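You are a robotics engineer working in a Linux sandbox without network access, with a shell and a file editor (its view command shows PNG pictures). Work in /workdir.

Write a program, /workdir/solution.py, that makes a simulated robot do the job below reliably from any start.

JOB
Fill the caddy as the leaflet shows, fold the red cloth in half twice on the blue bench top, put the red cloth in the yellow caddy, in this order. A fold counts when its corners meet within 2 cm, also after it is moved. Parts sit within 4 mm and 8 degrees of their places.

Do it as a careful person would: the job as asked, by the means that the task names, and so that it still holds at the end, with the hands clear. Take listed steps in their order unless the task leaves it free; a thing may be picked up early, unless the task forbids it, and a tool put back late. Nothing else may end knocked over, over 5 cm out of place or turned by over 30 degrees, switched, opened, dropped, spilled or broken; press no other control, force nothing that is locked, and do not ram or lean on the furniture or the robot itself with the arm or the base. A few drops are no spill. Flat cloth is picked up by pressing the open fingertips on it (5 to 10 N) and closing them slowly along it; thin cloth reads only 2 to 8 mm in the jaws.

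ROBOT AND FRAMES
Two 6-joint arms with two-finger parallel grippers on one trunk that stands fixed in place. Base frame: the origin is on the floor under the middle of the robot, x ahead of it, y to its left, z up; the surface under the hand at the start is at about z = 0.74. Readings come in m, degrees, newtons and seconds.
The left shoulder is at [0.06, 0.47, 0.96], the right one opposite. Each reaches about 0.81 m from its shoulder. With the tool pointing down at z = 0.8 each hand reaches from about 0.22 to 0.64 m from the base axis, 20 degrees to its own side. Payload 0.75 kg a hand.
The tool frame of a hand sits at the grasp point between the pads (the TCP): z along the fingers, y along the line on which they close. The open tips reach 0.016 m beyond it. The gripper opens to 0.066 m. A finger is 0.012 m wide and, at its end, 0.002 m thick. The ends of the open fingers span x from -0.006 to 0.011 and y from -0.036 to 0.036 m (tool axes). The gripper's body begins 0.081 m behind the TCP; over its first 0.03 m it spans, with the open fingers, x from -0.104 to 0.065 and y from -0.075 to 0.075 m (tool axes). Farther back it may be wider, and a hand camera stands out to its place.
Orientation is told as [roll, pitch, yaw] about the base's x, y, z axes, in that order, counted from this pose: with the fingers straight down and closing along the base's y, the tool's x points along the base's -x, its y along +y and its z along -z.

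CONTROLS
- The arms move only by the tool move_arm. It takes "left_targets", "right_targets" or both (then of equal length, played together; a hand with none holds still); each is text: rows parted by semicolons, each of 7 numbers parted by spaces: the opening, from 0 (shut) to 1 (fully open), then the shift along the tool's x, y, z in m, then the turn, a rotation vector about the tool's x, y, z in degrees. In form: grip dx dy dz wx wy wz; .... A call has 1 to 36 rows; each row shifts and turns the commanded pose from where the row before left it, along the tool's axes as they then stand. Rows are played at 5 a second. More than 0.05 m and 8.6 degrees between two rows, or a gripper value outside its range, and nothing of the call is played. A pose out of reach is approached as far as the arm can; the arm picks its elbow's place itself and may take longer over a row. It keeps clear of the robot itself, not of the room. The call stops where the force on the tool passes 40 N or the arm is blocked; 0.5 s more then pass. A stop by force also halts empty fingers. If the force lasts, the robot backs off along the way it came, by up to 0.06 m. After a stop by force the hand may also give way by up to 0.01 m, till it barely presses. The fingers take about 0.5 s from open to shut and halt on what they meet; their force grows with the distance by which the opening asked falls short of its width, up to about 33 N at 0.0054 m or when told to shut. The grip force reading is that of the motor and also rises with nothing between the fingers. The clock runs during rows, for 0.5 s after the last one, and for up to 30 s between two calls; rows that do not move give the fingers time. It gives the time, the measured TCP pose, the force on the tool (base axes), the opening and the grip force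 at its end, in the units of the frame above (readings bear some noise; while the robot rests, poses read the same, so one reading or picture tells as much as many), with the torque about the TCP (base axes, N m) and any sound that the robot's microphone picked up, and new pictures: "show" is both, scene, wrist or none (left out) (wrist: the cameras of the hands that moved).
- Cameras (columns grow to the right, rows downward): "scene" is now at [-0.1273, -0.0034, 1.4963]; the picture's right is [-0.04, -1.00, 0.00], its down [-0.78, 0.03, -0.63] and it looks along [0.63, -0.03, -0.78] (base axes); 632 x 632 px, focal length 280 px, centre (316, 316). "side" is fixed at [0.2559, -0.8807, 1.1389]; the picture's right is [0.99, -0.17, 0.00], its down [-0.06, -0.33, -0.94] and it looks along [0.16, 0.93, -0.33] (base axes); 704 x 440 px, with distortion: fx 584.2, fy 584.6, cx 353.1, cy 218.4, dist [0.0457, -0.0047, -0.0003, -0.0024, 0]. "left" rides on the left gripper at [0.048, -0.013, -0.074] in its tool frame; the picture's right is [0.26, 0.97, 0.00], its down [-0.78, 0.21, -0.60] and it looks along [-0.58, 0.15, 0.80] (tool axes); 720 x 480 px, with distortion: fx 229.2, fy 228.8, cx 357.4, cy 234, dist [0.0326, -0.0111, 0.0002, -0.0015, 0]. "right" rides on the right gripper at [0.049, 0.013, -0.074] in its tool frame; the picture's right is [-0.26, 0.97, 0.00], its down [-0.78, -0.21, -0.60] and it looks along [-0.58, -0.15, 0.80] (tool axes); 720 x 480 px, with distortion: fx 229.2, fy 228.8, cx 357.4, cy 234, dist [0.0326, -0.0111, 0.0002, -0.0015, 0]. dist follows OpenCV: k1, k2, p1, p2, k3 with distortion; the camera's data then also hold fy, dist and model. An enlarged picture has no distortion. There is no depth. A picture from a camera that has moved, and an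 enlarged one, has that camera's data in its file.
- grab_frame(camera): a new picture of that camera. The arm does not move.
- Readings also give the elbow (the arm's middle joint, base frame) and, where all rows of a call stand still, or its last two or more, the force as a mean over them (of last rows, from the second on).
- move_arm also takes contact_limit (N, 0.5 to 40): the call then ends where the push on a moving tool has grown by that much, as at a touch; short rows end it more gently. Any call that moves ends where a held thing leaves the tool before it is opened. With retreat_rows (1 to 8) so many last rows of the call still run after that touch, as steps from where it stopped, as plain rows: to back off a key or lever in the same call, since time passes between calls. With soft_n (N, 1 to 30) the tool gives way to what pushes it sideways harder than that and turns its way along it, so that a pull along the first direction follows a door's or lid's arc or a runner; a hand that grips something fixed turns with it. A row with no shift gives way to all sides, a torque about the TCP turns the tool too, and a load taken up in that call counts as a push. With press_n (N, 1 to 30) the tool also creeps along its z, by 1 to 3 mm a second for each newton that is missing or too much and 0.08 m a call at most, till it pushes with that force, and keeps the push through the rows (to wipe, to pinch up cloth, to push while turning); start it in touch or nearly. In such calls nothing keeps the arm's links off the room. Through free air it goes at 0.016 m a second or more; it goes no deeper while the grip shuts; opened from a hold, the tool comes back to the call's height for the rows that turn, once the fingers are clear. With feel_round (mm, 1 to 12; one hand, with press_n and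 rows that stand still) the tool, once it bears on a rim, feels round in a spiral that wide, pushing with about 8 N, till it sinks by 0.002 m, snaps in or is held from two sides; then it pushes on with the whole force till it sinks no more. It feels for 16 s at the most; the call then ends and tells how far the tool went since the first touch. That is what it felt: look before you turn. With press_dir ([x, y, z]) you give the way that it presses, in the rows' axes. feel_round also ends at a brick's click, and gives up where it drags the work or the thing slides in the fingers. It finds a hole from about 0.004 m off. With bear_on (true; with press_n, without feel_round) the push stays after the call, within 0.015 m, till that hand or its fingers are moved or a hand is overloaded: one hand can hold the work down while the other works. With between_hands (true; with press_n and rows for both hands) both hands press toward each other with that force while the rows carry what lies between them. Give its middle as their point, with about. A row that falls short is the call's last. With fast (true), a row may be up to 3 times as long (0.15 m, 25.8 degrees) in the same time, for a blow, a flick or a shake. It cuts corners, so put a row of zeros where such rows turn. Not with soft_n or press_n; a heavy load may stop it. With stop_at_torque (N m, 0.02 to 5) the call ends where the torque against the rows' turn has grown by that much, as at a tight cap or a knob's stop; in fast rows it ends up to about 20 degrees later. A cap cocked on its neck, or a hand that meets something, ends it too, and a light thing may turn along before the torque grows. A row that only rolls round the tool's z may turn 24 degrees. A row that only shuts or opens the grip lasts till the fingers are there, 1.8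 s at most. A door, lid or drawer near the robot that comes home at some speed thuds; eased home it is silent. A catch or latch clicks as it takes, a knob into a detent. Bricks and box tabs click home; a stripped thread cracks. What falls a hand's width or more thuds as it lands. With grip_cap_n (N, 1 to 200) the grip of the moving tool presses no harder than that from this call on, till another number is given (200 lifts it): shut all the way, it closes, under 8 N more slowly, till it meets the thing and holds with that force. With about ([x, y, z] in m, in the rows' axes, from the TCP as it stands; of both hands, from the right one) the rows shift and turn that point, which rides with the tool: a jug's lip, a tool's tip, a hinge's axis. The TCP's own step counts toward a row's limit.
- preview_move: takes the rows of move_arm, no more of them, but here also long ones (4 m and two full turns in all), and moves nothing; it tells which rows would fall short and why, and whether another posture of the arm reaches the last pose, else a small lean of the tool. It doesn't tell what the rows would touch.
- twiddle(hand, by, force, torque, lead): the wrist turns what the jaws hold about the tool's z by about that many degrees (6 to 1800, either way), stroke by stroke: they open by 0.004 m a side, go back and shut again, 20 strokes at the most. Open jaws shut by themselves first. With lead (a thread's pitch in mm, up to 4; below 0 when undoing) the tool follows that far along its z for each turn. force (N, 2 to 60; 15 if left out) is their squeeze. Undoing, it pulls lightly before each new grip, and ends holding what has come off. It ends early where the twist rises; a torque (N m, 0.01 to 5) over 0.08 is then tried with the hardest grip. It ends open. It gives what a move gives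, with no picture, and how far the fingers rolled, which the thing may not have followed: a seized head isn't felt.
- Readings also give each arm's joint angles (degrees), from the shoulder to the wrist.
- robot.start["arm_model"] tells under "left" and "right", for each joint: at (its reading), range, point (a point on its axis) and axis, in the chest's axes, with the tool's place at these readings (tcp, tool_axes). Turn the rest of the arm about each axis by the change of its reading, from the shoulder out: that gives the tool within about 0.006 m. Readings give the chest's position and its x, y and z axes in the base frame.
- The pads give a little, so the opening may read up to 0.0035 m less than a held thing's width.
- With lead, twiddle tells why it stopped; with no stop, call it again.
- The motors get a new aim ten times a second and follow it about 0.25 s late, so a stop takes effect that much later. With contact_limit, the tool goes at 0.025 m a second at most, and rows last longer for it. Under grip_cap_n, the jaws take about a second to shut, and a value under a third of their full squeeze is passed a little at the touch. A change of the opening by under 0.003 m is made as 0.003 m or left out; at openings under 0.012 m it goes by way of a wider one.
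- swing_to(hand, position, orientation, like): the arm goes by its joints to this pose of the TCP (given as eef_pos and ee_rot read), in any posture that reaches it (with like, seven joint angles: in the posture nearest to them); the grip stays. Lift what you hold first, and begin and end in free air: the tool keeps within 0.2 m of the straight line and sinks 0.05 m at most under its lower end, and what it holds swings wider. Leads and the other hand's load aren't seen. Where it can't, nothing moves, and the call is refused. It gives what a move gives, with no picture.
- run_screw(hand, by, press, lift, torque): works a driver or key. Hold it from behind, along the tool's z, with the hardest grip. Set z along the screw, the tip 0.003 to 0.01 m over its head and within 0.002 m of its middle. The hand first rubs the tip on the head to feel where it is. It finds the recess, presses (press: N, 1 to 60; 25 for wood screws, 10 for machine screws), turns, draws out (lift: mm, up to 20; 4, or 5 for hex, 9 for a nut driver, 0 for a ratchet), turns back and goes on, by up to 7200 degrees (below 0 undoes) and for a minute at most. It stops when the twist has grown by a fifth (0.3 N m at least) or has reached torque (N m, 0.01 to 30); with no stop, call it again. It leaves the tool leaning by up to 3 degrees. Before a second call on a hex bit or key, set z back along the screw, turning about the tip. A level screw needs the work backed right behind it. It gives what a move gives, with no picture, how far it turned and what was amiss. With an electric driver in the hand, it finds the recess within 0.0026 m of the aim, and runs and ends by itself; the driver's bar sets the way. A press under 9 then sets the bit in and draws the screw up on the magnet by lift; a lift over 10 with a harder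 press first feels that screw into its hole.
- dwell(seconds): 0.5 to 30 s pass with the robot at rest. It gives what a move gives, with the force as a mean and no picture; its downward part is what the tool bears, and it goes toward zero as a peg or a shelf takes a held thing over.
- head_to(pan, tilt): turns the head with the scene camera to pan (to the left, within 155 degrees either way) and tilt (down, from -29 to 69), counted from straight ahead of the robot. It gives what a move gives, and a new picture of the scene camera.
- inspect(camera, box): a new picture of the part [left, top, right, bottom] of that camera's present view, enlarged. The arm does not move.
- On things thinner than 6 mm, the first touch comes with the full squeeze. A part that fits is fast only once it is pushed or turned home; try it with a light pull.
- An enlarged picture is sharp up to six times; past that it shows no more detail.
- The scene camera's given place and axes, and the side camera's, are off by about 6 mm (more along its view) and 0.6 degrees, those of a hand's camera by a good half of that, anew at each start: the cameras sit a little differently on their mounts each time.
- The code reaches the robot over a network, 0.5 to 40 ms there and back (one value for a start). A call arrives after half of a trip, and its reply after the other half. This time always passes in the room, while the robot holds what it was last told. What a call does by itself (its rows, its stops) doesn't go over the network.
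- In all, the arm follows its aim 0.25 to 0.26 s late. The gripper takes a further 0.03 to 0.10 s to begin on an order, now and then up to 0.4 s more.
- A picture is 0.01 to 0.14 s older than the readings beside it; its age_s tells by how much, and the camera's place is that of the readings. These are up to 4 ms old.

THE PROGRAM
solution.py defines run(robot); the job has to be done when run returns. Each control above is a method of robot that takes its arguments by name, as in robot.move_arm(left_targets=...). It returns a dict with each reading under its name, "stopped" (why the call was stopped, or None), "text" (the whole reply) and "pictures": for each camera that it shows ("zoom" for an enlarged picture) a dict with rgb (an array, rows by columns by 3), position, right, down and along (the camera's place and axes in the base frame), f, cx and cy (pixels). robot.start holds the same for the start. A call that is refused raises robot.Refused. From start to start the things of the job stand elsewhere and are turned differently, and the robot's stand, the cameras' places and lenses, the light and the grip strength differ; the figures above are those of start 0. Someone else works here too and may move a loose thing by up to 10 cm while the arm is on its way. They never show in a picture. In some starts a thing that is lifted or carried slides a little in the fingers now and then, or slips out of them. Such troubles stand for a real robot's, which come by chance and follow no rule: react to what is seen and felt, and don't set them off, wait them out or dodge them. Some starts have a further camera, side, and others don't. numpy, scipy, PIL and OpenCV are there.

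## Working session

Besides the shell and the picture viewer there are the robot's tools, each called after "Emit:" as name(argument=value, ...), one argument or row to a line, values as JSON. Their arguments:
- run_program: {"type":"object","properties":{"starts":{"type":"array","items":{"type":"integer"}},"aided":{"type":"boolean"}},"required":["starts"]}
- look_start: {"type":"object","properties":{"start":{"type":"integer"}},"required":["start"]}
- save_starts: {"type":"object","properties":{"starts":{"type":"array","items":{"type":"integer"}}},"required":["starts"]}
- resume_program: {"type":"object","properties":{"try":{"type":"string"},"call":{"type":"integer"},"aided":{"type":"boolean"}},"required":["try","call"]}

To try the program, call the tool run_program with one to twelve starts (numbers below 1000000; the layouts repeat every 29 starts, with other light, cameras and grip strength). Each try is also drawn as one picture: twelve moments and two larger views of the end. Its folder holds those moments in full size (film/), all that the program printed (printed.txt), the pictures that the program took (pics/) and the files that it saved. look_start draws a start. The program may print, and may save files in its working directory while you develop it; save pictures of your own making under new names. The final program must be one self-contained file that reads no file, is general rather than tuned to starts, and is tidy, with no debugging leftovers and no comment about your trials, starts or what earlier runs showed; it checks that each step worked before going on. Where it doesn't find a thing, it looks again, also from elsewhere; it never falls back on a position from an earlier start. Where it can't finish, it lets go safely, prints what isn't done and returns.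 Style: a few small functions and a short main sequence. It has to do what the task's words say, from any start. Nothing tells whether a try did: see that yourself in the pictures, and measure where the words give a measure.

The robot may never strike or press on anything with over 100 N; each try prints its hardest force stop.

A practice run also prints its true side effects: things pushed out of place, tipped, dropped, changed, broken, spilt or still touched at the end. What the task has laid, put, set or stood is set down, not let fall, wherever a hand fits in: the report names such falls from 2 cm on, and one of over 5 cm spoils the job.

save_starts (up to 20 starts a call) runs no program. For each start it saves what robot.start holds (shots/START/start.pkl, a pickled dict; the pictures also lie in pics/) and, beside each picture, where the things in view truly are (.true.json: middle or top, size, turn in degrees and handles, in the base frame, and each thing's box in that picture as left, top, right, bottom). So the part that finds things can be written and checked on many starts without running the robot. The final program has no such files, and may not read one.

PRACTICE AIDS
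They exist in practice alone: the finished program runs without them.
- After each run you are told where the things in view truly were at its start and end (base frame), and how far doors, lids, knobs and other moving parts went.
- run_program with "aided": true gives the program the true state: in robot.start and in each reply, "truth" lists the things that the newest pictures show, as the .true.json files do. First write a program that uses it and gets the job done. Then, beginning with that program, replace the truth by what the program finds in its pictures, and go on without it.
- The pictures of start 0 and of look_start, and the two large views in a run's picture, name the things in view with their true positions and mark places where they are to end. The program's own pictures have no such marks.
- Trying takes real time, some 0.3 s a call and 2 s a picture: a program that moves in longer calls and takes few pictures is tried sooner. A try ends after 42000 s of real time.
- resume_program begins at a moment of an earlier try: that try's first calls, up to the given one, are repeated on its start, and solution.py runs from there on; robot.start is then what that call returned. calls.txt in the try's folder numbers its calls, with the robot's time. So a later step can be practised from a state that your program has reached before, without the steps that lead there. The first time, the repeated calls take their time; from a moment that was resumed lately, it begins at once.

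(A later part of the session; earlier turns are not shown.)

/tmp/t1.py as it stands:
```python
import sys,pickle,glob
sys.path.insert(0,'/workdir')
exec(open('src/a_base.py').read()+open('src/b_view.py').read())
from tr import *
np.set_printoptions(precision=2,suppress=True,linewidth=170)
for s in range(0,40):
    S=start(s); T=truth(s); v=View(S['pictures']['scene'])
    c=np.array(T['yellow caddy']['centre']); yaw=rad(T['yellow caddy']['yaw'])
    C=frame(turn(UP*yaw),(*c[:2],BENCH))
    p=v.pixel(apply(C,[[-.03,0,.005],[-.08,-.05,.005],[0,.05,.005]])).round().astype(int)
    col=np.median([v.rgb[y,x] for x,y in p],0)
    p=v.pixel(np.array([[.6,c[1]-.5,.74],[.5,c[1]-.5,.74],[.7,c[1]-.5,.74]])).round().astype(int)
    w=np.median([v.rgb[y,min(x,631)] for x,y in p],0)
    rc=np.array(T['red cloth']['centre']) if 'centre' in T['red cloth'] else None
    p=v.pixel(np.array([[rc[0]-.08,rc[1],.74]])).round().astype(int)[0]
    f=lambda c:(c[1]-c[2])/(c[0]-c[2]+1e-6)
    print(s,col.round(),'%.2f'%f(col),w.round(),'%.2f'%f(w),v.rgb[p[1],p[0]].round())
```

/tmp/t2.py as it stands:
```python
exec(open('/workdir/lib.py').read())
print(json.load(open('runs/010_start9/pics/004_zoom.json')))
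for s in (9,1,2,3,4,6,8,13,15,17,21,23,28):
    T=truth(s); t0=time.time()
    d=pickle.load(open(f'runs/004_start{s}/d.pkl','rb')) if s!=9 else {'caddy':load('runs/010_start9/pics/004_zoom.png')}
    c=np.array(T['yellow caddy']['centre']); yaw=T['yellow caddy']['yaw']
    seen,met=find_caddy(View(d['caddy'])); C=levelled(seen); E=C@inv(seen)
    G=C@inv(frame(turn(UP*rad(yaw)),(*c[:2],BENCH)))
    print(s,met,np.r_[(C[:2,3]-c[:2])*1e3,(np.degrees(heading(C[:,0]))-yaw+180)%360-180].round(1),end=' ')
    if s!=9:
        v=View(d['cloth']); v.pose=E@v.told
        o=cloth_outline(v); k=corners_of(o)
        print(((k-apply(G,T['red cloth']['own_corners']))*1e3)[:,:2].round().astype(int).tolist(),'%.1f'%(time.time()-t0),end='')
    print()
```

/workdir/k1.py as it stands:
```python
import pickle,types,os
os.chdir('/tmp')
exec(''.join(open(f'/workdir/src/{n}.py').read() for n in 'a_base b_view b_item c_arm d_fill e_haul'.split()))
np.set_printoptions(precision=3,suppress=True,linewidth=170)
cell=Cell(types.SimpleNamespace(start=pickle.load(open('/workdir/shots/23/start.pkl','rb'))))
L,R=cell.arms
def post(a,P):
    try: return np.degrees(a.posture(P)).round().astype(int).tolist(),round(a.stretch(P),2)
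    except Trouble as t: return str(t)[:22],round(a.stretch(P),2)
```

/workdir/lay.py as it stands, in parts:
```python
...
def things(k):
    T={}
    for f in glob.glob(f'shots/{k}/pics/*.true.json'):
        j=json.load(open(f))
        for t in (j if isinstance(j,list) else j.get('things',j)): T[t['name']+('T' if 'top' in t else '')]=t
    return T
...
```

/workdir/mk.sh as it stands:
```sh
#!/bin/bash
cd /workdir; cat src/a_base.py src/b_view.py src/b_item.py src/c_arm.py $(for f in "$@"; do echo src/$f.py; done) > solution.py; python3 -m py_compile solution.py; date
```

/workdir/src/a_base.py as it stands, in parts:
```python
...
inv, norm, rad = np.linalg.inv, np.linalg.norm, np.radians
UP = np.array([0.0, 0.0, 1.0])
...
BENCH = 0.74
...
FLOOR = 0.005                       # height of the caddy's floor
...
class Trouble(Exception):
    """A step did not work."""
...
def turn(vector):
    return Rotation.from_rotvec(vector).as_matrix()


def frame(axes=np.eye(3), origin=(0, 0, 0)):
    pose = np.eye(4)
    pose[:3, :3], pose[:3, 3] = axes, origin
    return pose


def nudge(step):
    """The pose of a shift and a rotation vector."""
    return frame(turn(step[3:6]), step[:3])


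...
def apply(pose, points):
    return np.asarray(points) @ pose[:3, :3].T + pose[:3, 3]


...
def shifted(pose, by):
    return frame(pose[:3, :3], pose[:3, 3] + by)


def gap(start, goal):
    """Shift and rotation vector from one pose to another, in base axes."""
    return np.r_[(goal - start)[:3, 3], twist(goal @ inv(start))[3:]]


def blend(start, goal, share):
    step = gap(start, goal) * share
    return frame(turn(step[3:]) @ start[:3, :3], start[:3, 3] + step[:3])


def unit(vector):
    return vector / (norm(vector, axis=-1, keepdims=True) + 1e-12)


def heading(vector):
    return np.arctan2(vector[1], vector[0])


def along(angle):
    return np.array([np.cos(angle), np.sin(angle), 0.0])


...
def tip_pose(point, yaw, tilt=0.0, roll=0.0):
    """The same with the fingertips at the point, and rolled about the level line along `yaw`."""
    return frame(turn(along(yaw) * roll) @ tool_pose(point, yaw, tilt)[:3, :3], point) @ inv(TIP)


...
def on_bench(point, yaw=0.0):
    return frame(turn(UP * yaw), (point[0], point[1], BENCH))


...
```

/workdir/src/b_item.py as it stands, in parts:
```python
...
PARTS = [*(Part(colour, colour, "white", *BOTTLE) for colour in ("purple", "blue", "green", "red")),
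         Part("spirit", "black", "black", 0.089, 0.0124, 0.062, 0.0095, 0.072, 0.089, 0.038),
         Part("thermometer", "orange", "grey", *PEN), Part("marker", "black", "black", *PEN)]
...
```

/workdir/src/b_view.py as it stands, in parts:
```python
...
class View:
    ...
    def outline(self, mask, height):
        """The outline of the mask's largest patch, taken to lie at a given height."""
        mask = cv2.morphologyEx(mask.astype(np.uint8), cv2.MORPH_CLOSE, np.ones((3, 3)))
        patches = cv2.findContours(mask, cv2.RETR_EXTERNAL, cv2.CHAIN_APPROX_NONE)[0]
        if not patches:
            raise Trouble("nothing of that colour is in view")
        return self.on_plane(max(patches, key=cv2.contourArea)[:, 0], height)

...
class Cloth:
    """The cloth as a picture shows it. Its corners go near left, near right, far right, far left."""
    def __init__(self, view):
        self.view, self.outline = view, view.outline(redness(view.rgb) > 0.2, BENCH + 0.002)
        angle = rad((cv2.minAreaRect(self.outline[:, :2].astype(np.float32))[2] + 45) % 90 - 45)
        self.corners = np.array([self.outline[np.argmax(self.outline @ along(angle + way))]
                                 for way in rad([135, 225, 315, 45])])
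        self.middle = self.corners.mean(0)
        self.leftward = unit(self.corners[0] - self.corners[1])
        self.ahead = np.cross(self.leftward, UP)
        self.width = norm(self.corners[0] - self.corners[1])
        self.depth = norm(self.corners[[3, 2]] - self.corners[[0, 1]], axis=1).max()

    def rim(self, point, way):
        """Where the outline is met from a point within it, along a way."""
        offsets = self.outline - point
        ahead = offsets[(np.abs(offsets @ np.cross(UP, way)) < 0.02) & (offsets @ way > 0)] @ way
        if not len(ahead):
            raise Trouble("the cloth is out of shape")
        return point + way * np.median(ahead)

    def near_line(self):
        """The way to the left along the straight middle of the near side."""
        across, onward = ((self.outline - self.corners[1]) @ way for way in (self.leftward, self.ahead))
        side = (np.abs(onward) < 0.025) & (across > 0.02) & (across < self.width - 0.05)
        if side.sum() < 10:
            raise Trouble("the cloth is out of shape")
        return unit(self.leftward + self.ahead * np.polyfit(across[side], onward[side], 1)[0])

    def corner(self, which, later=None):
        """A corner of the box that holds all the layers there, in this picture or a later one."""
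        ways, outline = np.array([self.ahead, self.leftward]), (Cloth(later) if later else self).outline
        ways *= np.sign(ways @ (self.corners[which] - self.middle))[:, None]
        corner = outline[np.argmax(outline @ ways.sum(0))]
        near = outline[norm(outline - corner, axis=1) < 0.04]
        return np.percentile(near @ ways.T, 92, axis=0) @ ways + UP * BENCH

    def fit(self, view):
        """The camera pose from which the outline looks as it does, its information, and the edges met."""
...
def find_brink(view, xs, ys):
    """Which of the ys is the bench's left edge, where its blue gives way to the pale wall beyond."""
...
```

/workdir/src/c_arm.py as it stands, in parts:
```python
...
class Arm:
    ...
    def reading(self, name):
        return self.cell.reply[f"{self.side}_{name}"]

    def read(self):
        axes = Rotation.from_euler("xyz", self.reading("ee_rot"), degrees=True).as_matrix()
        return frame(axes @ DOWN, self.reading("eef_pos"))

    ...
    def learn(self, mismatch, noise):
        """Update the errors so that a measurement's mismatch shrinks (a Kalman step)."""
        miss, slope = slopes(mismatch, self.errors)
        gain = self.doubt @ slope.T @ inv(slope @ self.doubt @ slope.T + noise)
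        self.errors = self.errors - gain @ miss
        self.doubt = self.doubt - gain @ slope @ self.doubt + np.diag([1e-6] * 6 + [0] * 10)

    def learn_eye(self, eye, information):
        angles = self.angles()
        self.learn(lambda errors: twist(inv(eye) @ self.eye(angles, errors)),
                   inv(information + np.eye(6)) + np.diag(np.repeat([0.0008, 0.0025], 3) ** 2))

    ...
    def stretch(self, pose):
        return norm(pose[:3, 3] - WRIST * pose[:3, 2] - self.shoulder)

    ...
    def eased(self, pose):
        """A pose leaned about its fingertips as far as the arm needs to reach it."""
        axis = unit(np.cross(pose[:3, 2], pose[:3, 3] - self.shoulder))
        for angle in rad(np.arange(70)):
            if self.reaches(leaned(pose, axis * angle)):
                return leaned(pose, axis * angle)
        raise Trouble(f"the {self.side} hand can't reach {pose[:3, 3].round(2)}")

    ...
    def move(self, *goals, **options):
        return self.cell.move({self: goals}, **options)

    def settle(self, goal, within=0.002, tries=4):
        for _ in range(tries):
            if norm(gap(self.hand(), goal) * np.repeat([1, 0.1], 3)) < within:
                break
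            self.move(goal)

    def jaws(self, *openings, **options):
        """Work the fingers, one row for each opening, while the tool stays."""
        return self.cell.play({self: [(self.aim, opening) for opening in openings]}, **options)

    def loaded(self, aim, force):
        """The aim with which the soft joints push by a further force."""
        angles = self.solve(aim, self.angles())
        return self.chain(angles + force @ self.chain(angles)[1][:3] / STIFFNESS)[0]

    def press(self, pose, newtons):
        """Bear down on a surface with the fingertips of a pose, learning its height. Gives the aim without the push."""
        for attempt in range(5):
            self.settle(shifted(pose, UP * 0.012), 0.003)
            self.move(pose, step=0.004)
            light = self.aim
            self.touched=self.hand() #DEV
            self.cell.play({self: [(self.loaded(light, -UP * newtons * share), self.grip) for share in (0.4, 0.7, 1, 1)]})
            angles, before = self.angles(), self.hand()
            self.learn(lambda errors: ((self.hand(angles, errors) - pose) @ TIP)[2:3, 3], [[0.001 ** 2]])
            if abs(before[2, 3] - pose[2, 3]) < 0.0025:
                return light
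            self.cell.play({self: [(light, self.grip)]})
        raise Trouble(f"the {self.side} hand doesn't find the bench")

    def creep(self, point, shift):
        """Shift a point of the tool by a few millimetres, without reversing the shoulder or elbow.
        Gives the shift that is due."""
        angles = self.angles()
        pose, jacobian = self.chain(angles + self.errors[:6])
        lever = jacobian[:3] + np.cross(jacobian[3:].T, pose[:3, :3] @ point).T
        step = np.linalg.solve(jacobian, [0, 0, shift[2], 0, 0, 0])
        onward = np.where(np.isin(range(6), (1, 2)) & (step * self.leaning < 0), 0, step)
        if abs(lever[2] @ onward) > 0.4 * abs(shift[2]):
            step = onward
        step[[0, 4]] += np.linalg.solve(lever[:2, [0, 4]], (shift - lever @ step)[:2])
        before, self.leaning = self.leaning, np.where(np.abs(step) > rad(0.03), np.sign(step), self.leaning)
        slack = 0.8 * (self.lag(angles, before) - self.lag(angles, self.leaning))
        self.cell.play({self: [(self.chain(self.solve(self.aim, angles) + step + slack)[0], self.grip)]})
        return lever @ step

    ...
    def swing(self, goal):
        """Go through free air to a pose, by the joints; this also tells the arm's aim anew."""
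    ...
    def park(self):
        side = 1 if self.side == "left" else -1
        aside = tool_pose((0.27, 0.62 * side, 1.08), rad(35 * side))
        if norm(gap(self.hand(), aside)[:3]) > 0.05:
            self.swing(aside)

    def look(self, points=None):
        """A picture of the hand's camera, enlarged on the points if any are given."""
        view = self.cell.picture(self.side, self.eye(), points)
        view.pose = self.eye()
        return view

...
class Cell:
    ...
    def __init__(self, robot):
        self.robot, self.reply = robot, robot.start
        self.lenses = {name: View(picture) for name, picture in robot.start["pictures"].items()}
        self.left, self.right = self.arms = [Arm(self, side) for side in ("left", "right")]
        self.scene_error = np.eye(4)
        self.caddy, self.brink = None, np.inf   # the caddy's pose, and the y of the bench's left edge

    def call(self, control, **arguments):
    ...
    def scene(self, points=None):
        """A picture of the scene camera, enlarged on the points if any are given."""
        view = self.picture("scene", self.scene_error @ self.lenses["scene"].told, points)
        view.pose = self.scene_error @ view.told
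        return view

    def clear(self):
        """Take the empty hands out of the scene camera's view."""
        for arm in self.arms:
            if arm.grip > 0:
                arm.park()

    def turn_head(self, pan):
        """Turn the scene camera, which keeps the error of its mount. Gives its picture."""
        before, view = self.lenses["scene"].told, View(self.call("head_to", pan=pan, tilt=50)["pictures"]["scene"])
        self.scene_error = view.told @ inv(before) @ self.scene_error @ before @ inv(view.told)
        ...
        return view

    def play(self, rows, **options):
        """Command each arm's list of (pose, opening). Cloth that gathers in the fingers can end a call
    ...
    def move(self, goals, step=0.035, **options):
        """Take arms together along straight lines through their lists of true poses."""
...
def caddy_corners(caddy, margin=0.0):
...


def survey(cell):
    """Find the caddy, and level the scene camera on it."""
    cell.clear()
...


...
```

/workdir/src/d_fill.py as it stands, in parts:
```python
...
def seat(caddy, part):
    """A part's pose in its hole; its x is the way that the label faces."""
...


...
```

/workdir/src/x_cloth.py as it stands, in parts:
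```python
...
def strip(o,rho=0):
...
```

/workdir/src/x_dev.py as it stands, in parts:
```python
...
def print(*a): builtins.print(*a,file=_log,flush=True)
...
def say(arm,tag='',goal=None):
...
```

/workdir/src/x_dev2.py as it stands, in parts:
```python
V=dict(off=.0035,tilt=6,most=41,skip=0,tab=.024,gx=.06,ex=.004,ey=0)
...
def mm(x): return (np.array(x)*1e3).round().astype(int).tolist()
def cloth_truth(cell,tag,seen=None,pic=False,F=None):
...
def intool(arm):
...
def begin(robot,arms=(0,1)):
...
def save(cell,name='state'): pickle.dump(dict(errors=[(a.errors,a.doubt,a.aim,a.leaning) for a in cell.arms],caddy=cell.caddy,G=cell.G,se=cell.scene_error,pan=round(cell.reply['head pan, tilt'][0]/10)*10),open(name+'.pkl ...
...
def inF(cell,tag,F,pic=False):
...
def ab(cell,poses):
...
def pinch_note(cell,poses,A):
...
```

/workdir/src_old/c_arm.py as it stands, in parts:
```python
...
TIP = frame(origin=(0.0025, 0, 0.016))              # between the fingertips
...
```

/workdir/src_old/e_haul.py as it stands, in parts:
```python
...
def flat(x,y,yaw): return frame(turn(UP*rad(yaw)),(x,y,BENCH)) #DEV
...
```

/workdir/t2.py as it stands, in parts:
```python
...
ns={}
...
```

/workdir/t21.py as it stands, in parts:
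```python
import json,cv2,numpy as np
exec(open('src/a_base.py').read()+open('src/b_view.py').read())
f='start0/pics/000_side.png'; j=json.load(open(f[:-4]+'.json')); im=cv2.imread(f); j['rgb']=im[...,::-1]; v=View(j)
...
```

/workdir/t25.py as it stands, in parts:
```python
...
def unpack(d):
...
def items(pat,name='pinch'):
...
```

```bash
cd /workdir && cat > t26.py <<'E'
from lay import things
TT=[things(k) for k in range(29)]
exec(open('/workdir/k1.py').read())
for k,T in enumerate(TT):
    c=T['yellow caddy']; home=on_bench(c['centre'],rad(c['yaw'])); o=np.array(T['red cloth']['own_corners']); m=(o[1]+o[2])/2; lw=unit(o[0]-o[1]); p=m+lw*.019; p[2]=BENCH
    t=next((t for t in range(6,62,2) if R.stretch(tip_pose(p,heading(lw),rad(t)))<.572),99)
    S=np.array([seat(home,q)[:2,3] for q in PARTS]); s=T.get('pen stand',dict(centre=[0,0])); lf=T.get('leaflet',dict(centre=[0,0]))
    print(k,'b%.2f'%T['blue bench topT']['top'][1],'pinch',(p[:2]*100).round().astype(int),'t',t,'cad',(home[:2,3]*100).round().astype(int),int(c['yaw']),'ymax %d'%(100*caddy_corners(home)[:,1].max()),'red',(S[3]*100).round().astype(int),'pen',(S[5]*100).round().astype(int),'stand',(np.array(s['centre'][:2])*100).round().astype(int),'leaf',(np.array(lf['centre'][:2])*100).round().astype(int))
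E
python3 t26.py | sed 's/  */ /g; s/\[ /[/g'
```

```text
0 b0.10 pinch [40 9] t 34 cad [46 -20] -90 ymax -6 red [36 -30] pen [56 -28] stand [61 2] leaf [0 0]
1 b0.10 pinch [42 10] t 48 cad [51 -23] -163 ymax -7 red [39 -16] pen [46 -36] stand [60 3] leaf [0 0]
2 b0.10 pinch [40 7] t 24 cad [51 -28] 104 ymax -12 red [58 -16] pen [38 -23] stand [56 -6] leaf [72 28]
3 b0.10 pinch [39 7] t 22 cad [53 -25] 125 ymax -7 red [56 -11] pen [40 -24] stand [0 0] leaf [0 0]
4 b0.30 pinch [42 26] t 99 cad [44 -4] -177 ymax 8 red [33 5] pen [36 -16] stand [62 25] leaf [78 41]
5 b0.10 pinch [38 10] t 28 cad [51 -26] 81 ymax -10 red [62 -17] pen [42 -16] stand [53 -4] leaf [0 0]
6 b-0.10 pinch [47 -15] t 6 cad [56 -49] 119 ymax -32 red [60 -36] pen [42 -47] stand [67 -15] leaf [0 0]
7 b-0.04 pinch [38 -11] t 6 cad [46 -35] -90 ymax -21 red [36 -45] pen [56 -43] stand [62 -14] leaf [0 0]
8 b0.15 pinch [47 13] t 99 cad [56 -21] -130 ymax -3 red [42 -22] pen [59 -34] stand [65 10] leaf [0 0]
9 b0.01 pinch [41 -7] t 6 cad [50 -36] 179 ymax -23 red [40 -26] pen [41 -47] stand [0 0] leaf [0 0]
10 b0.10 pinch [41 3] t 18 cad [46 -20] -90 ymax -6 red [36 -30] pen [56 -28] stand [60 2] leaf [0 0]
11 b0.10 pinch [39 4] t 14 cad [47 -30] 110 ymax -13 red [53 -17] pen [34 -26] stand [60 2] leaf [0 0]
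12 b-0.10 pinch [41 -10] t 6 cad [47 -45] 75 ymax -29 red [60 -38] pen [39 -34] stand [64 -20] leaf [68 9]
13 b0.15 pinch [45 11] t 99 cad [50 -15] -90 ymax -1 red [41 -25] pen [61 -23] stand [65 7] leaf [0 0]
14 b0.01 pinch [37 -2] t 6 cad [46 -30] -90 ymax -16 red [36 -40] pen [56 -38] stand [61 -7] leaf [0 0]
15 b0.01 pinch [42 0] t 10 cad [49 -39] 52 ymax -21 red [63 -38] pen [45 -26] stand [60 -8] leaf [77 7]
16 b0.01 pinch [37 -5] t 6 cad [51 -34] -121 ymax -16 red [37 -38] pen [56 -47] stand [59 -10] leaf [76 11]
17 b0.10 pinch [42 6] t 30 cad [46 -20] -90 ymax -6 red [36 -30] pen [56 -28] stand [61 4] leaf [0 0]
18 b0.10 pinch [40 10] t 30 cad [51 -26] 139 ymax -8 red [50 -12] pen [38 -29] stand [61 6] leaf [78 23]
19 b0.01 pinch [42 -8] t 6 cad [48 -32] -172 ymax -18 red [37 -24] pen [41 -44] stand [61 -8] leaf [77 6]
20 b0.06 pinch [39 0] t 6 cad [54 -26] 178 ymax -12 red [44 -15] pen [45 -36] stand [61 -4] leaf [0 0]
21 b-0.04 pinch [39 -9] t 6 cad [45 -41] 91 ymax -27 red [54 -30] pen [34 -33] stand [61 -21] leaf [0 0]
22 b0.01 pinch [41 -5] t 6 cad [53 -32] 172 ymax -17 red [44 -21] pen [43 -41] stand [66 -10] leaf [73 20]
23 b0.01 pinch [38 -4] t 6 cad [48 -35] 12 ymax -20 red [60 -43] pen [54 -23] stand [61 -6] leaf [77 8]
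24 b0.10 pinch [40 5] t 18 cad [48 -22] 166 ymax -6 red [41 -10] pen [38 -30] stand [0 0] leaf [0 0]
25 b0.10 pinch [41 5] t 20 cad [46 -20] -90 ymax -6 red [36 -30] pen [56 -28] stand [60 0] leaf [75 19]
26 b0.10 pinch [41 10] t 34 cad [47 -22] 0 ymax -9 red [57 -32] pen [56 -11] stand [61 0] leaf [0 0]
27 b0.10 pinch [42 6] t 24 cad [49 -24] 166 ymax -8 red [41 -12] pen [38 -32] stand [61 4] leaf [0 0]
28 b0.01 pinch [43 -2] t 8 cad [56 -34] -178 ymax -21 red [46 -24] pen [49 -45] stand [59 -15] leaf [76 8]
```

```bash
cd /workdir && cp src/f_fold.py src_old/f_fold_084.py && cp src/c_arm.py src_old/c_arm_084.py && cat > t27.py <<'E'
from t25 import *
for n,d in items('08[34]_*'):
    b,a=Cloth(unpack(d['before'])),unpack(d['after'])
    try: f=[(b.corner(i,a)-b.corner(i))@b.ahead for i in (0,1)]
    except Exception as e: f=[np.nan]*2
    sides=norm(b.corners[[3,2]]-b.corners[[0,1]],axis=1)
    print(n[4:].replace('start',''),(np.array(f)*1e3).round(),((d['A']-d['C'])[:,0]*1e3).round(),(sides*1e3).round(),(d['A'].sum(1)*1e3).round())
E
python3 t27.py | sed 's/\. / /g; s/\.\]/]/g; s/  */ /g'
```

```text
12 [19 18] [19 18] [298 296] [298 299]
12 [13 17] [13 16] [287 292] [288 294]
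12 [13 14] [14 15] [287 292] [290 294]
12 [10 14] [ 9 14] [286 293] [288 295]
12 [19 34] [15 36] [292 286] [293 291]
12 [10 10] [ 5 10] [278 288] [276 290]
12 [15 -0] [17 11] [293 277] [293 292]
12 [14 8] [14 34] [289 259] [290 292]
14 [20 12] [20 16] [297 294] [296 295]
14 [19 18] [17 19] [259 292] [257 293]
15 [17 15] [17 15] [296 294] [296 295]
15 [18 16] [17 18] [288 289] [291 291]
16 [20 17] [20 16] [297 296] [298 298]
16 [17 5] [16 16] [288 284] [287 296]
19 [22 16] [20 17] [297 298] [298 298]
19 [18 13] [19 13] [293 288] [296 290]
21 [ 7 18] [18 17] [287 297] [295 298]
21 [ 0 21] [13 18] [275 292] [289 293]
22 [14 20] [22 21] [286 297] [299 296]
22 [ 4 21] [15 18] [281 292] [292 294]
23 [16 10] [17 6] [299 298] [296 298]
23 [12 31] [14 35] [293 286] [294 286]
28 [28 11] [29 11] [297 292] [298 295]
28 [14 13] [12 16] [277 285] [281 286]
6 [22 20] [24 21] [297 297] [299 297]
6 [19 18] [19 18] [292 291] [292 292]
12 [18 19] [18 19] [298 296] [299 298]
16 [23 40] [21 46] [298 298] [298 298]
19 [22 15] [18 15] [296 297] [299 299]
21 [34 16] [45 17] [287 297] [297 298]
22 [ 9 21] [19 22] [287 298] [298 298]
23 [21 16] [19 15] [299 297] [297 299]
28 [20 20] [20 21] [297 296] [299 298]
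6 [20 24] [23 21] [297 298] [298 298]
```

```bash
cd /workdir && timeout 500 python3 t1.py | sed "s/'//g" | cut -c1-150
```

```text
0 -90.0 [[0.6/22], [0.6/22]] 0.5
1 -163.0 [[1.2/16, 0.2/17], [1.1/16, 0.3/17]] 1.8
2 104.0 [[0.8/17], [0.8/17]] 0.5
3 125.0 [[0.3/20], [0.3/20]] 0.5
4 -177.0 [[3.7/26, 0.1/5], [3.6/7, 2.4/4, 1.4/18, 0.5/11]] 4.3
5 81.0 [[1.6/16 sw11], [1.6/16 sw11]] 0.4
6 119.0 [[0.4/28], [0.4/28]] 0.5
7 -90.0 [[0.8/23], [0.7/23]] 0.4
8 -130.0 [[1.0/16, 0.2/10], [0.9/12, 0.2/17]] 1.1
9 179.0 [[1.1/11, 0.3/24], [1.1/24, 0.1/7]] 1.8
10 -90.0 [[0.6/22], [0.6/22]] 0.5
11 110.0 [[0.2/19], [0.2/19]] 0.5
12 75.0 [[0.3/18], [0.3/21]] 0.3
13 -90.0 [[0.8/15, 0.1/6], [0.8/6, 0.2/15]] 0.9
14 -90.0 [[0.6/19], [0.5/19]] 0.4
15 52.0 [[0.2/15], [0.2/14]] 0.3
16 -121.0 [[1.2/19, 0.4/15], [1.2/22, 0.1/5]] 0.7
17 -90.0 [[0.6/22], [0.6/22]] 0.5
18 139.0 [[0.3/23], [0.3/23]] 0.6
19 -172.0 [[1.0/15, 0.3/19], [1.0/19, 0.2/15]] 1.5
20 178.0 [[0.9/16, 0.2/12], [0.9/12, 0.2/17]] 1.6
21 91.0 [[0.3/18], [0.3/18]] 0.4
22 172.0 [[0.9/4, 0.3/25], [1.0/24, 0.1/5]] 1.8
23 12.0 [[0.2/12], [0.2/12]] 0.3
24 166.0 [[0.8/26], [0.8/26]] 1.5
25 -90.0 [[0.6/22], [0.6/22]] 0.5
26 0.0 [[0.1/6], [0.1/6]] 0.2
27 166.0 [[1.0/6, 0.3/24], [1.0/24, 0.1/4]] 2.1
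28 -178.0 [[1.1/21, 0.2/13], [1.1/13, 0.3/19]] 1.6
```

```bash
cd /workdir && python3 - <<'E'
import re
p='src/c_arm.py'; s=open(p).read()
a=s.index('    def press(self'); b=s.index('    def creep(')
s=s[:a]+'''    def press(self, pose, newtons, way=-UP):
        """Bear on the bench with the fingertips of a pose, learning where it is. Gives the aim without the push."""
        for _ in range(5):
            self.settle(shifted(pose, -way * 0.012), 0.003)
            self.move(pose, step=0.004)
            light = self.aim
            self.touched=self.hand() #DEV
            self.cell.play({self: [(self.loaded(light, way * newtons * share), self.grip) for share in (0.4, 0.7, 1, 1)]})
            angles, miss = self.angles(), (self.hand() - pose) @ TIP
            print('felt',way[1:],mm(miss[:3,3]),self.reading('force')) #DEV
            self.learn(lambda errors: way @ ((self.hand(angles, errors) - pose) @ TIP)[:3, 3:], [[0.001 ** 2]])
            if abs(way @ miss[:3, 3]) < 0.0025:
                return light
            self.cell.play({self: [(light, self.grip)]})
        raise Trouble(f"the {self.side} hand doesn't find the bench")

'''+s[b:]
s=s.replace('''        self.caddy, self.brink = None, np.inf   # the caddy's pose, and the y of the bench's left edge
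''','''        self.caddy = None           # its pose
''')
open(p,'w').write(s)

p='src/b_view.py'; s=open(p).read()
s=s.replace('''        self.depth = norm(self.corners[[3, 2]] - self.corners[[0, 1]], axis=1).max()
''','''        self.sides = norm(self.corners[[3, 2]] - self.corners[[0, 1]], axis=1)
        self.depth = self.sides.max()
''')
open(p,'w').write(s)
E
cat > src/f_fold.py <<'E'
# ---------------------------------------------------------------- handling the cloth

EX, EY = np.eye(3)[:2]
CREASE = 0.023                      # how much cloth stands above the fingertips in a pinch
TAB = 0.024                         # how much cloth lies between the fingers in a grip on its faces


def box_round(points, margin):
    return list(itertools.product(*zip(np.min(points, 0) - margin, np.max(points, 0) + margin)))


def see_cloth(cell):
    """The cloth in an enlarged scene picture, with the arms aside."""
    cell.clear()
    view = cell.scene(box_round(Cloth(cell.turn_head(20)).outline, 0.04))
    cloth_truth(cell,'see',Cloth(view)) #DEV
    return Cloth(view)


def hover(arm, pose, cloth):
    """Go over a pose on the cloth, and measure the hand's place on the cloth's outline."""
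    arm.swing(arm.eased(shifted(pose, UP * 0.13)))
    arm.jaws(1)
    eye, information, met = cloth.fit(arm.look())
    print('sight',arm.side,met.sum(),len(met),(gap(arm.eye(),eye)*U).round(1)) #DEV
    if met.sum() < 25 or norm(gap(arm.eye(), eye)[:3]) > 0.025:
        raise Trouble("the cloth isn't where it was")
    arm.doubt[[12, 13], [12, 13]] += 0.003 ** 2
    arm.learn_eye(eye, information)


def align(arm, pose, cloth, point, *ways):
    """Look closely at the cloth's sides that lie these ways from a point on it, with the hand turned as in
    the pose, and correct the arm's place by them."""
    rims = np.array([cloth.rim(point, way) for way in ways])
    over = arm.eased(frame(pose[:3, :3], rims.mean(0) + UP * 0.06) @ frame(origin=(-0.035, 0, 0)) @ inv(TIP))
    arm.swing(arm.eased(shifted(over, UP * 0.07)))
    arm.jaws(0)
    arm.move(over)
    seen = Cloth(arm.look(box_round(rims, np.array([0.04, 0.04, 0]))))
    shift = sum(rim - seen.rim(point, way) for rim, way in zip(rims, ways))
    print('align',mm(shift)) #DEV
    if norm(shift) > 0.02:
        raise Trouble("the cloth isn't where it was")
    arm.errors = arm.errors + np.r_[np.zeros(12), shift, 0]
    arm.jaws(1)


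def rise(arm):
    """Take the push off the bench and go up."""
    arm.cell.play({arm: [(shifted(arm.aim, UP * lift), arm.grip) for lift in (0.02, 0.04)]})
    arm.move(arm.eased(shifted(arm.hand(), UP * 0.1)))


def slide(arm, cloth, start, *goals):
    """Press the open fingertips on the cloth and slide it along the bench."""
    hover(arm, start, cloth)
    arm.press(start, 4)
    arm.move(*goals, step=0.015, press_n=7)
    say(arm,'slid',goals[-1]) #DEV
    rise(arm)


def clench(cell, arms):
    """Shut the fingers on cloth; where they halt with a weak grip, shut them anew."""
    cell.play({arm: [(arm.aim, 0)] for arm in arms}, grip_cap_n=200)
    for slack in (0.03, 0.05, 0.015, 0.08):
        weak = [arm for arm in arms if arm.reading("gripper_force") < 14]
        if weak:
            print('FIRM',[(a.reading('finger_gap'),a.reading('gripper_force')) for a in weak]) #DEV
            cell.play({arm: [(arm.aim, arm.reading("finger_gap") / 0.066 + slack), (arm.aim, 0)] for arm in weak})


def slip_out(arm, way):
    """Let go of cloth that lies on the lower finger: that one stays, then slides out along a way."""
    across = arm.hand()[:3, 1] * np.sign(arm.hand()[2, 1])
    arm.cell.play({arm: [(shifted(arm.aim, across * 0.033 * x), x) for x in (0.2, 0.3, 0.4)]})
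    hand = arm.hand()
    arm.move(*(arm.eased(shifted(hand, way * out + UP * up)) for out, up in ((0.035, 0.004), (0.055, 0.03), (0.06, 0.12))),
             step=0.015)


# ---------------------------------------------------------------- the first fold

def pinch_pose(arm, point, yaw, most):
    """The pose for a pinch that leans no more than the arm needs; None if that is more than `most` degrees."""
    poses = (tip_pose(point, yaw, tilt) for tilt in rad(np.arange(6, most, 2)))
    return next((pose for pose in poses if arm.stretch(pose) < 0.572), None)


def right_limit(cell):
    """The y to which the cloth is brought for the right hand, which has to stay clear of the filled caddy."""
    tall = max(seat(cell.caddy, part)[1, 3] for part in PARTS)
    return max(0.0, caddy_corners(cell.caddy)[:, 1].max() + 0.04, tall + 0.13)


def fold_place(cell, cloth):
    """Where the middle of the cloth is to lie, so that both hands reach it."""
    return np.array([np.clip(cloth.middle[0] - 0.02, 0.395, 0.41), right_limit(cell) + cloth.width / 2, BENCH + 0.001])


def draw_near(cell, cloth):
    """Slide the flat cloth by its right edge to where the right hand reaches it."""
    start = cloth.rim(cloth.middle, -cloth.leftward) + cloth.leftward * 0.03 - UP * 0.001
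    goal = fold_place(cell, cloth) - EY * (cloth.width / 2 - 0.03)
    slide(cell.left, cloth, tip_pose(start, heading(-cloth.leftward)), tip_pose(goal, -np.pi / 2))


def draw_flat(cell, cloth, ridges):
    """Draw the near half toward the robot, to pull out what a pinch has left standing at the left and right."""
    start = tip_pose(cloth.middle - cloth.ahead * 0.045 + cloth.leftward * 0.06 * np.sign(ridges[0] - ridges[1]), heading(cloth.ahead))
    slide(cell.left, cloth, cell.left.eased(start), cell.left.eased(shifted(start, -cloth.ahead * (ridges.max() + 0.01))))


def middle_poses(cell, cloth, most):
    """For each hand, its pose for a pinch at its end of the cloth's middle line; None if out of reach."""
    poses = {}
    for arm, near, far, side in ((cell.left, 0, 3, 1), (cell.right, 1, 2, -1)):
        outward = cloth.leftward * side
        point = cloth.corners[far] + unit(cloth.corners[near] - cloth.corners[far]) * (cloth.depth / 2 + V['off'])
        point = cloth.rim(point - outward * 0.03, outward) - outward * 0.019 - UP * 0.001
        poses[arm] = pinch_pose(arm, point, heading(-outward), most)
    return poses


def nip(cell, poses):
    """Press the open fingertips on the cloth and close them slowly along it."""
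    light = {}
    for arm, pose in poses.items():
        arm.jaws(0.7, grip_cap_n=200)
        light[arm] = arm.press(pose, 8)
    A=ab(cell,poses) #DEV
    cell.play({arm: [(shifted(arm.aim, -UP * 0.0002 * (i % 2)), x) for i, x in enumerate(np.linspace(0.635, 0.18, 8))]
               for arm in poses})
    cell.play({arm: [(light[arm], 0.18), (shifted(light[arm], UP * 0.0005), 0.18)] for arm in poses})
    clench(cell, poses)
    pinch_note(cell,poses,A) #DEV


def pinched_evenly(cell, cloth):
    """Whether both hands hold cloth, and have drawn the near corners in by no more than a finger's travel."""
    view = cell.scene(box_round(cloth.outline, 0.04))
    drawn = [(cloth.corner(near, view) - cloth.corners[3 - near]) @ cloth.ahead + cloth.depth for near in (0, 1)]
    print('drawn',mm(drawn)) #DEV
    return max(drawn) < 0.032 and min(arm.reading("finger_gap") for arm in cell.arms) >= 0.0017


def smooth(cell):
    """Undo the pinch: the fingers open along the cloth, pressing it flat."""
    cell.play({arm: [(shifted(arm.loaded(arm.aim, -UP * 6), UP * 0.0002 * (i % 2)), x)
                     for i, x in enumerate(np.linspace(0, 0.85, 12))] for arm in cell.arms})
    for arm in cell.arms:
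        rise(arm)


def lay_in_half(cell, cloth, poses):
    """Lift the cloth by its middle line, so that it hangs in two halves, and lay it down toward the robot."""
    left, right = ((pose @ TIP)[:3, 3] for pose in poses.values())
    start = frame(turn(UP * heading(np.cross(left - right, UP))), (left + right) / 2)
    half = cloth.depth / 2
    hang, goal = half - CREASE, frame(origin=fold_place(cell, cloth) - EX * (half / 2 - CREASE))
    drag = hang + 0.03

    def go(*stops):
        cell.move({arm: [arm.eased(line @ nudge([-x, 0, z, 0, -rad(roll), 0]) @ inv(start) @ poses[arm])
                         for line, x, z, roll in stops] for arm in poses}, step=0.02)

    top = shifted(goal, EX * drag)
    go((start, 0, 0.02, 0), (start, 0, half / 2, 0), (blend(start, top, 0.1), 0, half, 0),
       *((blend(start, top, share), 0, half + 0.02, 0) for share in (0.25, 0.5, 0.75, 1)))
    go(*((goal, -drag * (1 - share), height, 15 * share) for share, height in
         ((0, hang + 0.005), (0.25, hang - 0.02), (0.45, hang * 0.68), (0.65, hang * 0.44), (0.85, hang * 0.2), (1, 0.008))))
    cell.play({arm: [(arm.aim, 0.25), (arm.aim, 0.45)] for arm in poses})
    go((goal, 0.04, 0.012, 15), (goal, 0.045, 0.04, 15), (goal, 0.04, 0.13, 15))


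def first_fold(cell, flat):
    """Fold the far half of the cloth, whose flat shape is given, on the near half."""
    most, skip = 23, V['skip']
    for _ in range(9):
        cloth = see_cloth(cell)
        poses, ridges = middle_poses(cell, cloth, most), flat.depth - cloth.sides
        if cloth.depth < 0.7 * flat.depth:
            return
        if np.any((ridges > 0.014) & (cloth.sides < flat.sides - 0.005)):
            draw_flat(cell, cloth, ridges)
        elif any(pose is None for pose in poses.values()):
            draw_near(cell, cloth)
            most += 10
        else:
            for arm, pose in poses.items():
                hover(arm, pose, cloth)
            cell.cloth=cloth #DEV
            nip(cell, poses)
            skip-=1 #DEV
            lay_in_half(cell, cloth, poses) if pinched_evenly(cell, cloth) and skip<0 else smooth(cell)
    raise Trouble("the fingers don't get hold of the cloth's middle")


# ---------------------------------------------------------------- gripping the cloth at the bench's edge

class Brink:
    """The bench's left edge, over which the cloth is slid so that a finger gets under it."""

    def __init__(self, cell, x, yaw, roll, overhang):
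        """Find the edge, and feel for it at x with the left hand turned as it will grip."""
        self.cell, self.arm, self.x, self.overhang = cell, cell.left, x, overhang
        self.axes = tip_pose(np.zeros(3), yaw, 0, roll)[:3, :3]
        xs, start = np.arange(x - 0.06, x + 0.1, 0.004), see_cloth(cell).outline[:, 1].max()
        ys = find_brink(cell.scene(), xs, np.arange(start - 0.06, 1.1, 0.001)) + np.arange(-0.03, 0.03, 0.001)
        self.y = find_brink(cell.scene([(xs[0], ys[0], BENCH), (xs[-1], ys[-1], BENCH)]), xs, ys)
        print('brink',round(self.y,4)) #DEV
        self.errors = self.feel()

    def feel(self):
        """Touch the bench's top and its side with shut fingers. Gives the arm's errors there."""
        arm = self.arm
        top, side = (frame(self.axes, point - way * (np.abs(way @ self.axes[:, :2]) @ [0.006, 0.002])) @ inv(TIP)
                     for way, point in ((-UP, (self.x, self.y - 0.025, BENCH)), (-EY, (self.x, self.y, BENCH - 0.012))))
        arm.swing(arm.eased(shifted(top, UP * 0.1)))
        arm.jaws(0)
        arm.doubt[[13, 14], [13, 14]] += 0.005 ** 2
        arm.press(top, 4)
        arm.move(shifted(top, UP * 0.02), shifted(side, EY * 0.012 + UP * 0.032), step=0.02)
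        arm.press(side, 4, -EY)
        arm.move(shifted(side, EY * 0.01), arm.eased(shifted(side, EY * 0.005 + UP * 0.12)), step=0.02)
        arm.jaws(1)
        return arm.errors

    def slide_out(self, left, right, inset):
        """Slide the folded cloth till its left side hangs over.

        left and right are the corners of its open side, and the grip is to be `inset` ahead of that side. What hangs
        over droops, so it is measured from the right corner. Gives the cloth, a frame at its left corner, and its length.
        """
        cloth, goal = see_cloth(self.cell), on_bench((self.x - inset, self.y + self.overhang))
        length = (cloth.corner(left) - cloth.corner(right)) @ cloth.leftward
        for _ in range(4):
            way = cloth.near_line()
            corner = on_bench(cloth.corner(right) + way * length, heading(way) - np.pi / 2)
            print('edge',(gap(goal,corner)*U).round(1)[[0,1,5]],round(length,3)); inF(self.cell,'edge',corner) #DEV
            if np.all(np.abs(gap(goal, corner)[[0, 1, 5]]) < (0.02, 0.004, rad(4))):
                return cloth, corner, length
            touch = tip_pose((apply(inv(corner), cloth.middle)[0], -self.overhang - 0.03, 0.003), -np.pi / 2)
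            slide(self.arm, cloth, corner @ touch, goal @ touch)
            cloth = see_cloth(self.cell)
        raise Trouble("the cloth doesn't slide to the bench's edge")

    def take(self, cloth, corner, inset, outward, least):
        """Grip all the overhanging layers from above and below. The lower finger comes in from `outward`,
        and rises as the jaws close. Gives the tool's pose on the cloth as it lay."""
        arm, shut = self.arm, corner @ frame(self.axes, (inset, -TAB, 0)) @ inv(TIP)

        def opened(back, height, opening):
            return shifted(shut, outward * back + UP * height + shut[:3, 1] * np.sign(shut[2, 1]) * opening / 2)

        arm.errors = self.errors
        align(arm, shut, cloth, apply(corner, (inset, -self.overhang - 0.025, 0.002)), -corner[:3, 0] * np.sign(inset))
        arm.move(arm.eased(opened(1, 0.03, 0.066)), arm.eased(opened(1, -0.026, 0.066)), step=0.02)
        arm.move(opened(0, -0.026, 0.066), step=0.015)
        arm.settle(opened(0, -0.026, 0.066), 0.002, 2)
        say(arm,'under',opened(0, -0.026, 0.066)) #DEV
        heights, openings = np.linspace((-0.026, 0.066), (0.002, 0.016), 9)[1:].T
        aims = arm.aims([opened(0, height, opening) for height, opening in zip(heights, openings)])
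        self.cell.play({arm: list(zip(aims, openings / 0.066))})
        clench(self.cell, [arm])
        say(arm,'shut',opened(0,.002,.016)); inF(self.cell,'shut',corner,1); intool(arm) #DEV
        if arm.reading("finger_gap") < least:
            raise Trouble("the fingers haven't got all the layers of the cloth")
        return shut


# ---------------------------------------------------------------- the second fold

def second_fold(cell, brink):
    """Take the left end of the once folded cloth by its faces and lay it over on the right end."""
    arm, inset, (cloth, strip, length) = cell.left, -0.06, brink.slide_out(3, 2, -0.06)
    radius = length / 2 - TAB

    def over(across, height, roll, drift=np.zeros(3)):
        point = (inset, -length / 2 - across * radius, height * radius)
        return arm.eased(shifted(strip @ tip_pose(point, 0, 0, rad(roll)), drift))

    align(arm, over(1, 0, 45), cloth, apply(strip, (-0.035, 0.035 - length, 0.002)), strip[:3, 0], -strip[:3, 1])
    landing = arm.errors
    arm.move(shifted(arm.hand(), UP * 0.07))
    brink.take(cloth, strip, inset, strip[:3, 1] * 0.033, 0.0018)
    arm.move(over(-0.97, 0.08, -38), over(-0.88, 0.22, -38), over(-0.6, 0.55, -26), over(-0.3, 0.8, -12), over(0, 0.92, 0), step=0.02)
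    print('switch',(gap(arm.hand(),arm.hand(None,landing))*U).round(1)) #DEV
    arm.errors = landing
    arm.move(over(0.3, 0.8, 18), over(0.55, 0.57, 36), over(0.75, 0.38, 45), step=0.02)
    drift = cloth.corner(1, cell.scene(box_round(cloth.corners[1:2], 0.05))) - cloth.corner(1)
    print('drift',mm(drift),round(length,3)); inF(cell,'mid',strip) #DEV
    drift = drift + strip[:3, :3] @ [V['ex'], V['ey'], 0]
    arm.move(over(0.96, 0.16, 45, drift), over(1, 0.09, 45, drift), step=0.015)
    arm.settle(over(1, 0.09, 45, drift), 0.002, 2)
    say(arm,'laid',over(1,.09,45,drift)); inF(cell,'laid',strip,1) #DEV
    slip_out(arm, -strip[:3, 1])
    arm.park(); inF(cell,'fold2',strip,1) #DEV


# ---------------------------------------------------------------- putting the cloth in the caddy

def turn_cloth(cell):
    """Turn the twice folded cloth round on the spot, so that its open corner becomes the near left one."""
    cloth = see_cloth(cell)
    middle = cloth.middle + UP * 0.003
    slide(cell.left, cloth, tip_pose(middle, heading(cloth.leftward)),
          *(tip_pose((0.42, *middle[1:]), yaw) for yaw in (0, -np.pi / 2)))


def lay_in(cell, brink):
    """Lift the folded cloth by its open corner, let it hang, and lay it out in the caddy's bay."""
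    arm, (cloth, packet, width) = cell.left, brink.slide_out(0, 1, 0.03)
    size = np.array([cloth.depth, -width, 0])
    brink.take(cloth, packet, 0.03, packet[:3, :3] @ along(rad(160)) * 0.055, 0.003)
    held = inv(packet) @ arm.hand() @ TIP
    way, length = unit((size - held[:3, 3]) * [1, 1, 0]), norm((size - held[:3, 3])[:2]) - 0.008

    def over(corner, onward, height, lean):
        axes = turn(np.cross(way, UP) * rad(lean)) @ held[:3, :3]
        return arm.eased(corner @ frame(axes, held[:3, 3] * [1, 1, 0] + (way * onward + UP * height) * length) @ inv(TIP))

    arm.move(*(over(packet, *stop) for stop in ((0, 0.05, 0), (0.085, 0.25, 0), (0.25, 0.55, -5), (0.47, 0.8, -10),
                                                 (0.68, 0.97, -15), (0.76, 1.2, -17))), step=0.02)
    cloth_truth(cell,'hang',pic=True); intool(arm) #DEV
    survey(cell)
    arm.errors = cell.home_errors
    place = cell.caddy @ frame(origin=np.array([-0.028, 0, FLOOR]) - size / 2)
    arm.move(shifted(over(packet, 0.76, 1.55, -17), -EY * 0.1), over(place, 0.3, 1.55, -17), over(place, 0.8, 1.45, -17),
             over(place, 0.82, 1.1, -17))
    cloth_truth(cell,'over',pic=True,F=place) #DEV
    arm.move(*(over(place, onward, height, -17) for onward, height in
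               ((0.8, 0.98), (0.72, 0.9), (0.55, 0.72), (0.33, 0.5), (0.13, 0.27), (0, 0.07))), step=0.015)
    say(arm,'laid',over(place,0,.07,-17)); cloth_truth(cell,'laid',pic=True,F=place) #DEV
    slip_out(arm, -place[:3, :3] @ way)
    arm.park(); cloth_truth(cell,'in',pic=True,F=place) #DEV

E
```

```text
(no output)
```

```bash
cd /workdir && sed -i "s|^    place = cell.caddy @ frame(origin=np.array(\[-0.028, 0, FLOOR\]) - size / 2)|&\n    if V.get('bench'): place=on_bench((.45,.12))@frame(origin=-size/2) #DEV|" src/f_fold.py && cat > src/g3.py <<'E'
@guarded
def run(robot):
    cell,k=begin(robot); V['bench']=1; cell.home_errors=cell.left.errors
    first_fold(cell,see_cloth(cell)); save(cell)
    second_fold(cell,Brink(cell,.39,0,-rad(38),.034)); see_cloth(cell); save(cell,'state2')
    turn_cloth(cell); lay_in(cell,Brink(cell,.375,rad(45),-rad(45),.037))
E
./mk.sh d_fill e_haul f_fold x_dev x_dev2 g3
```

```text
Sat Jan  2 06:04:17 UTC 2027
```

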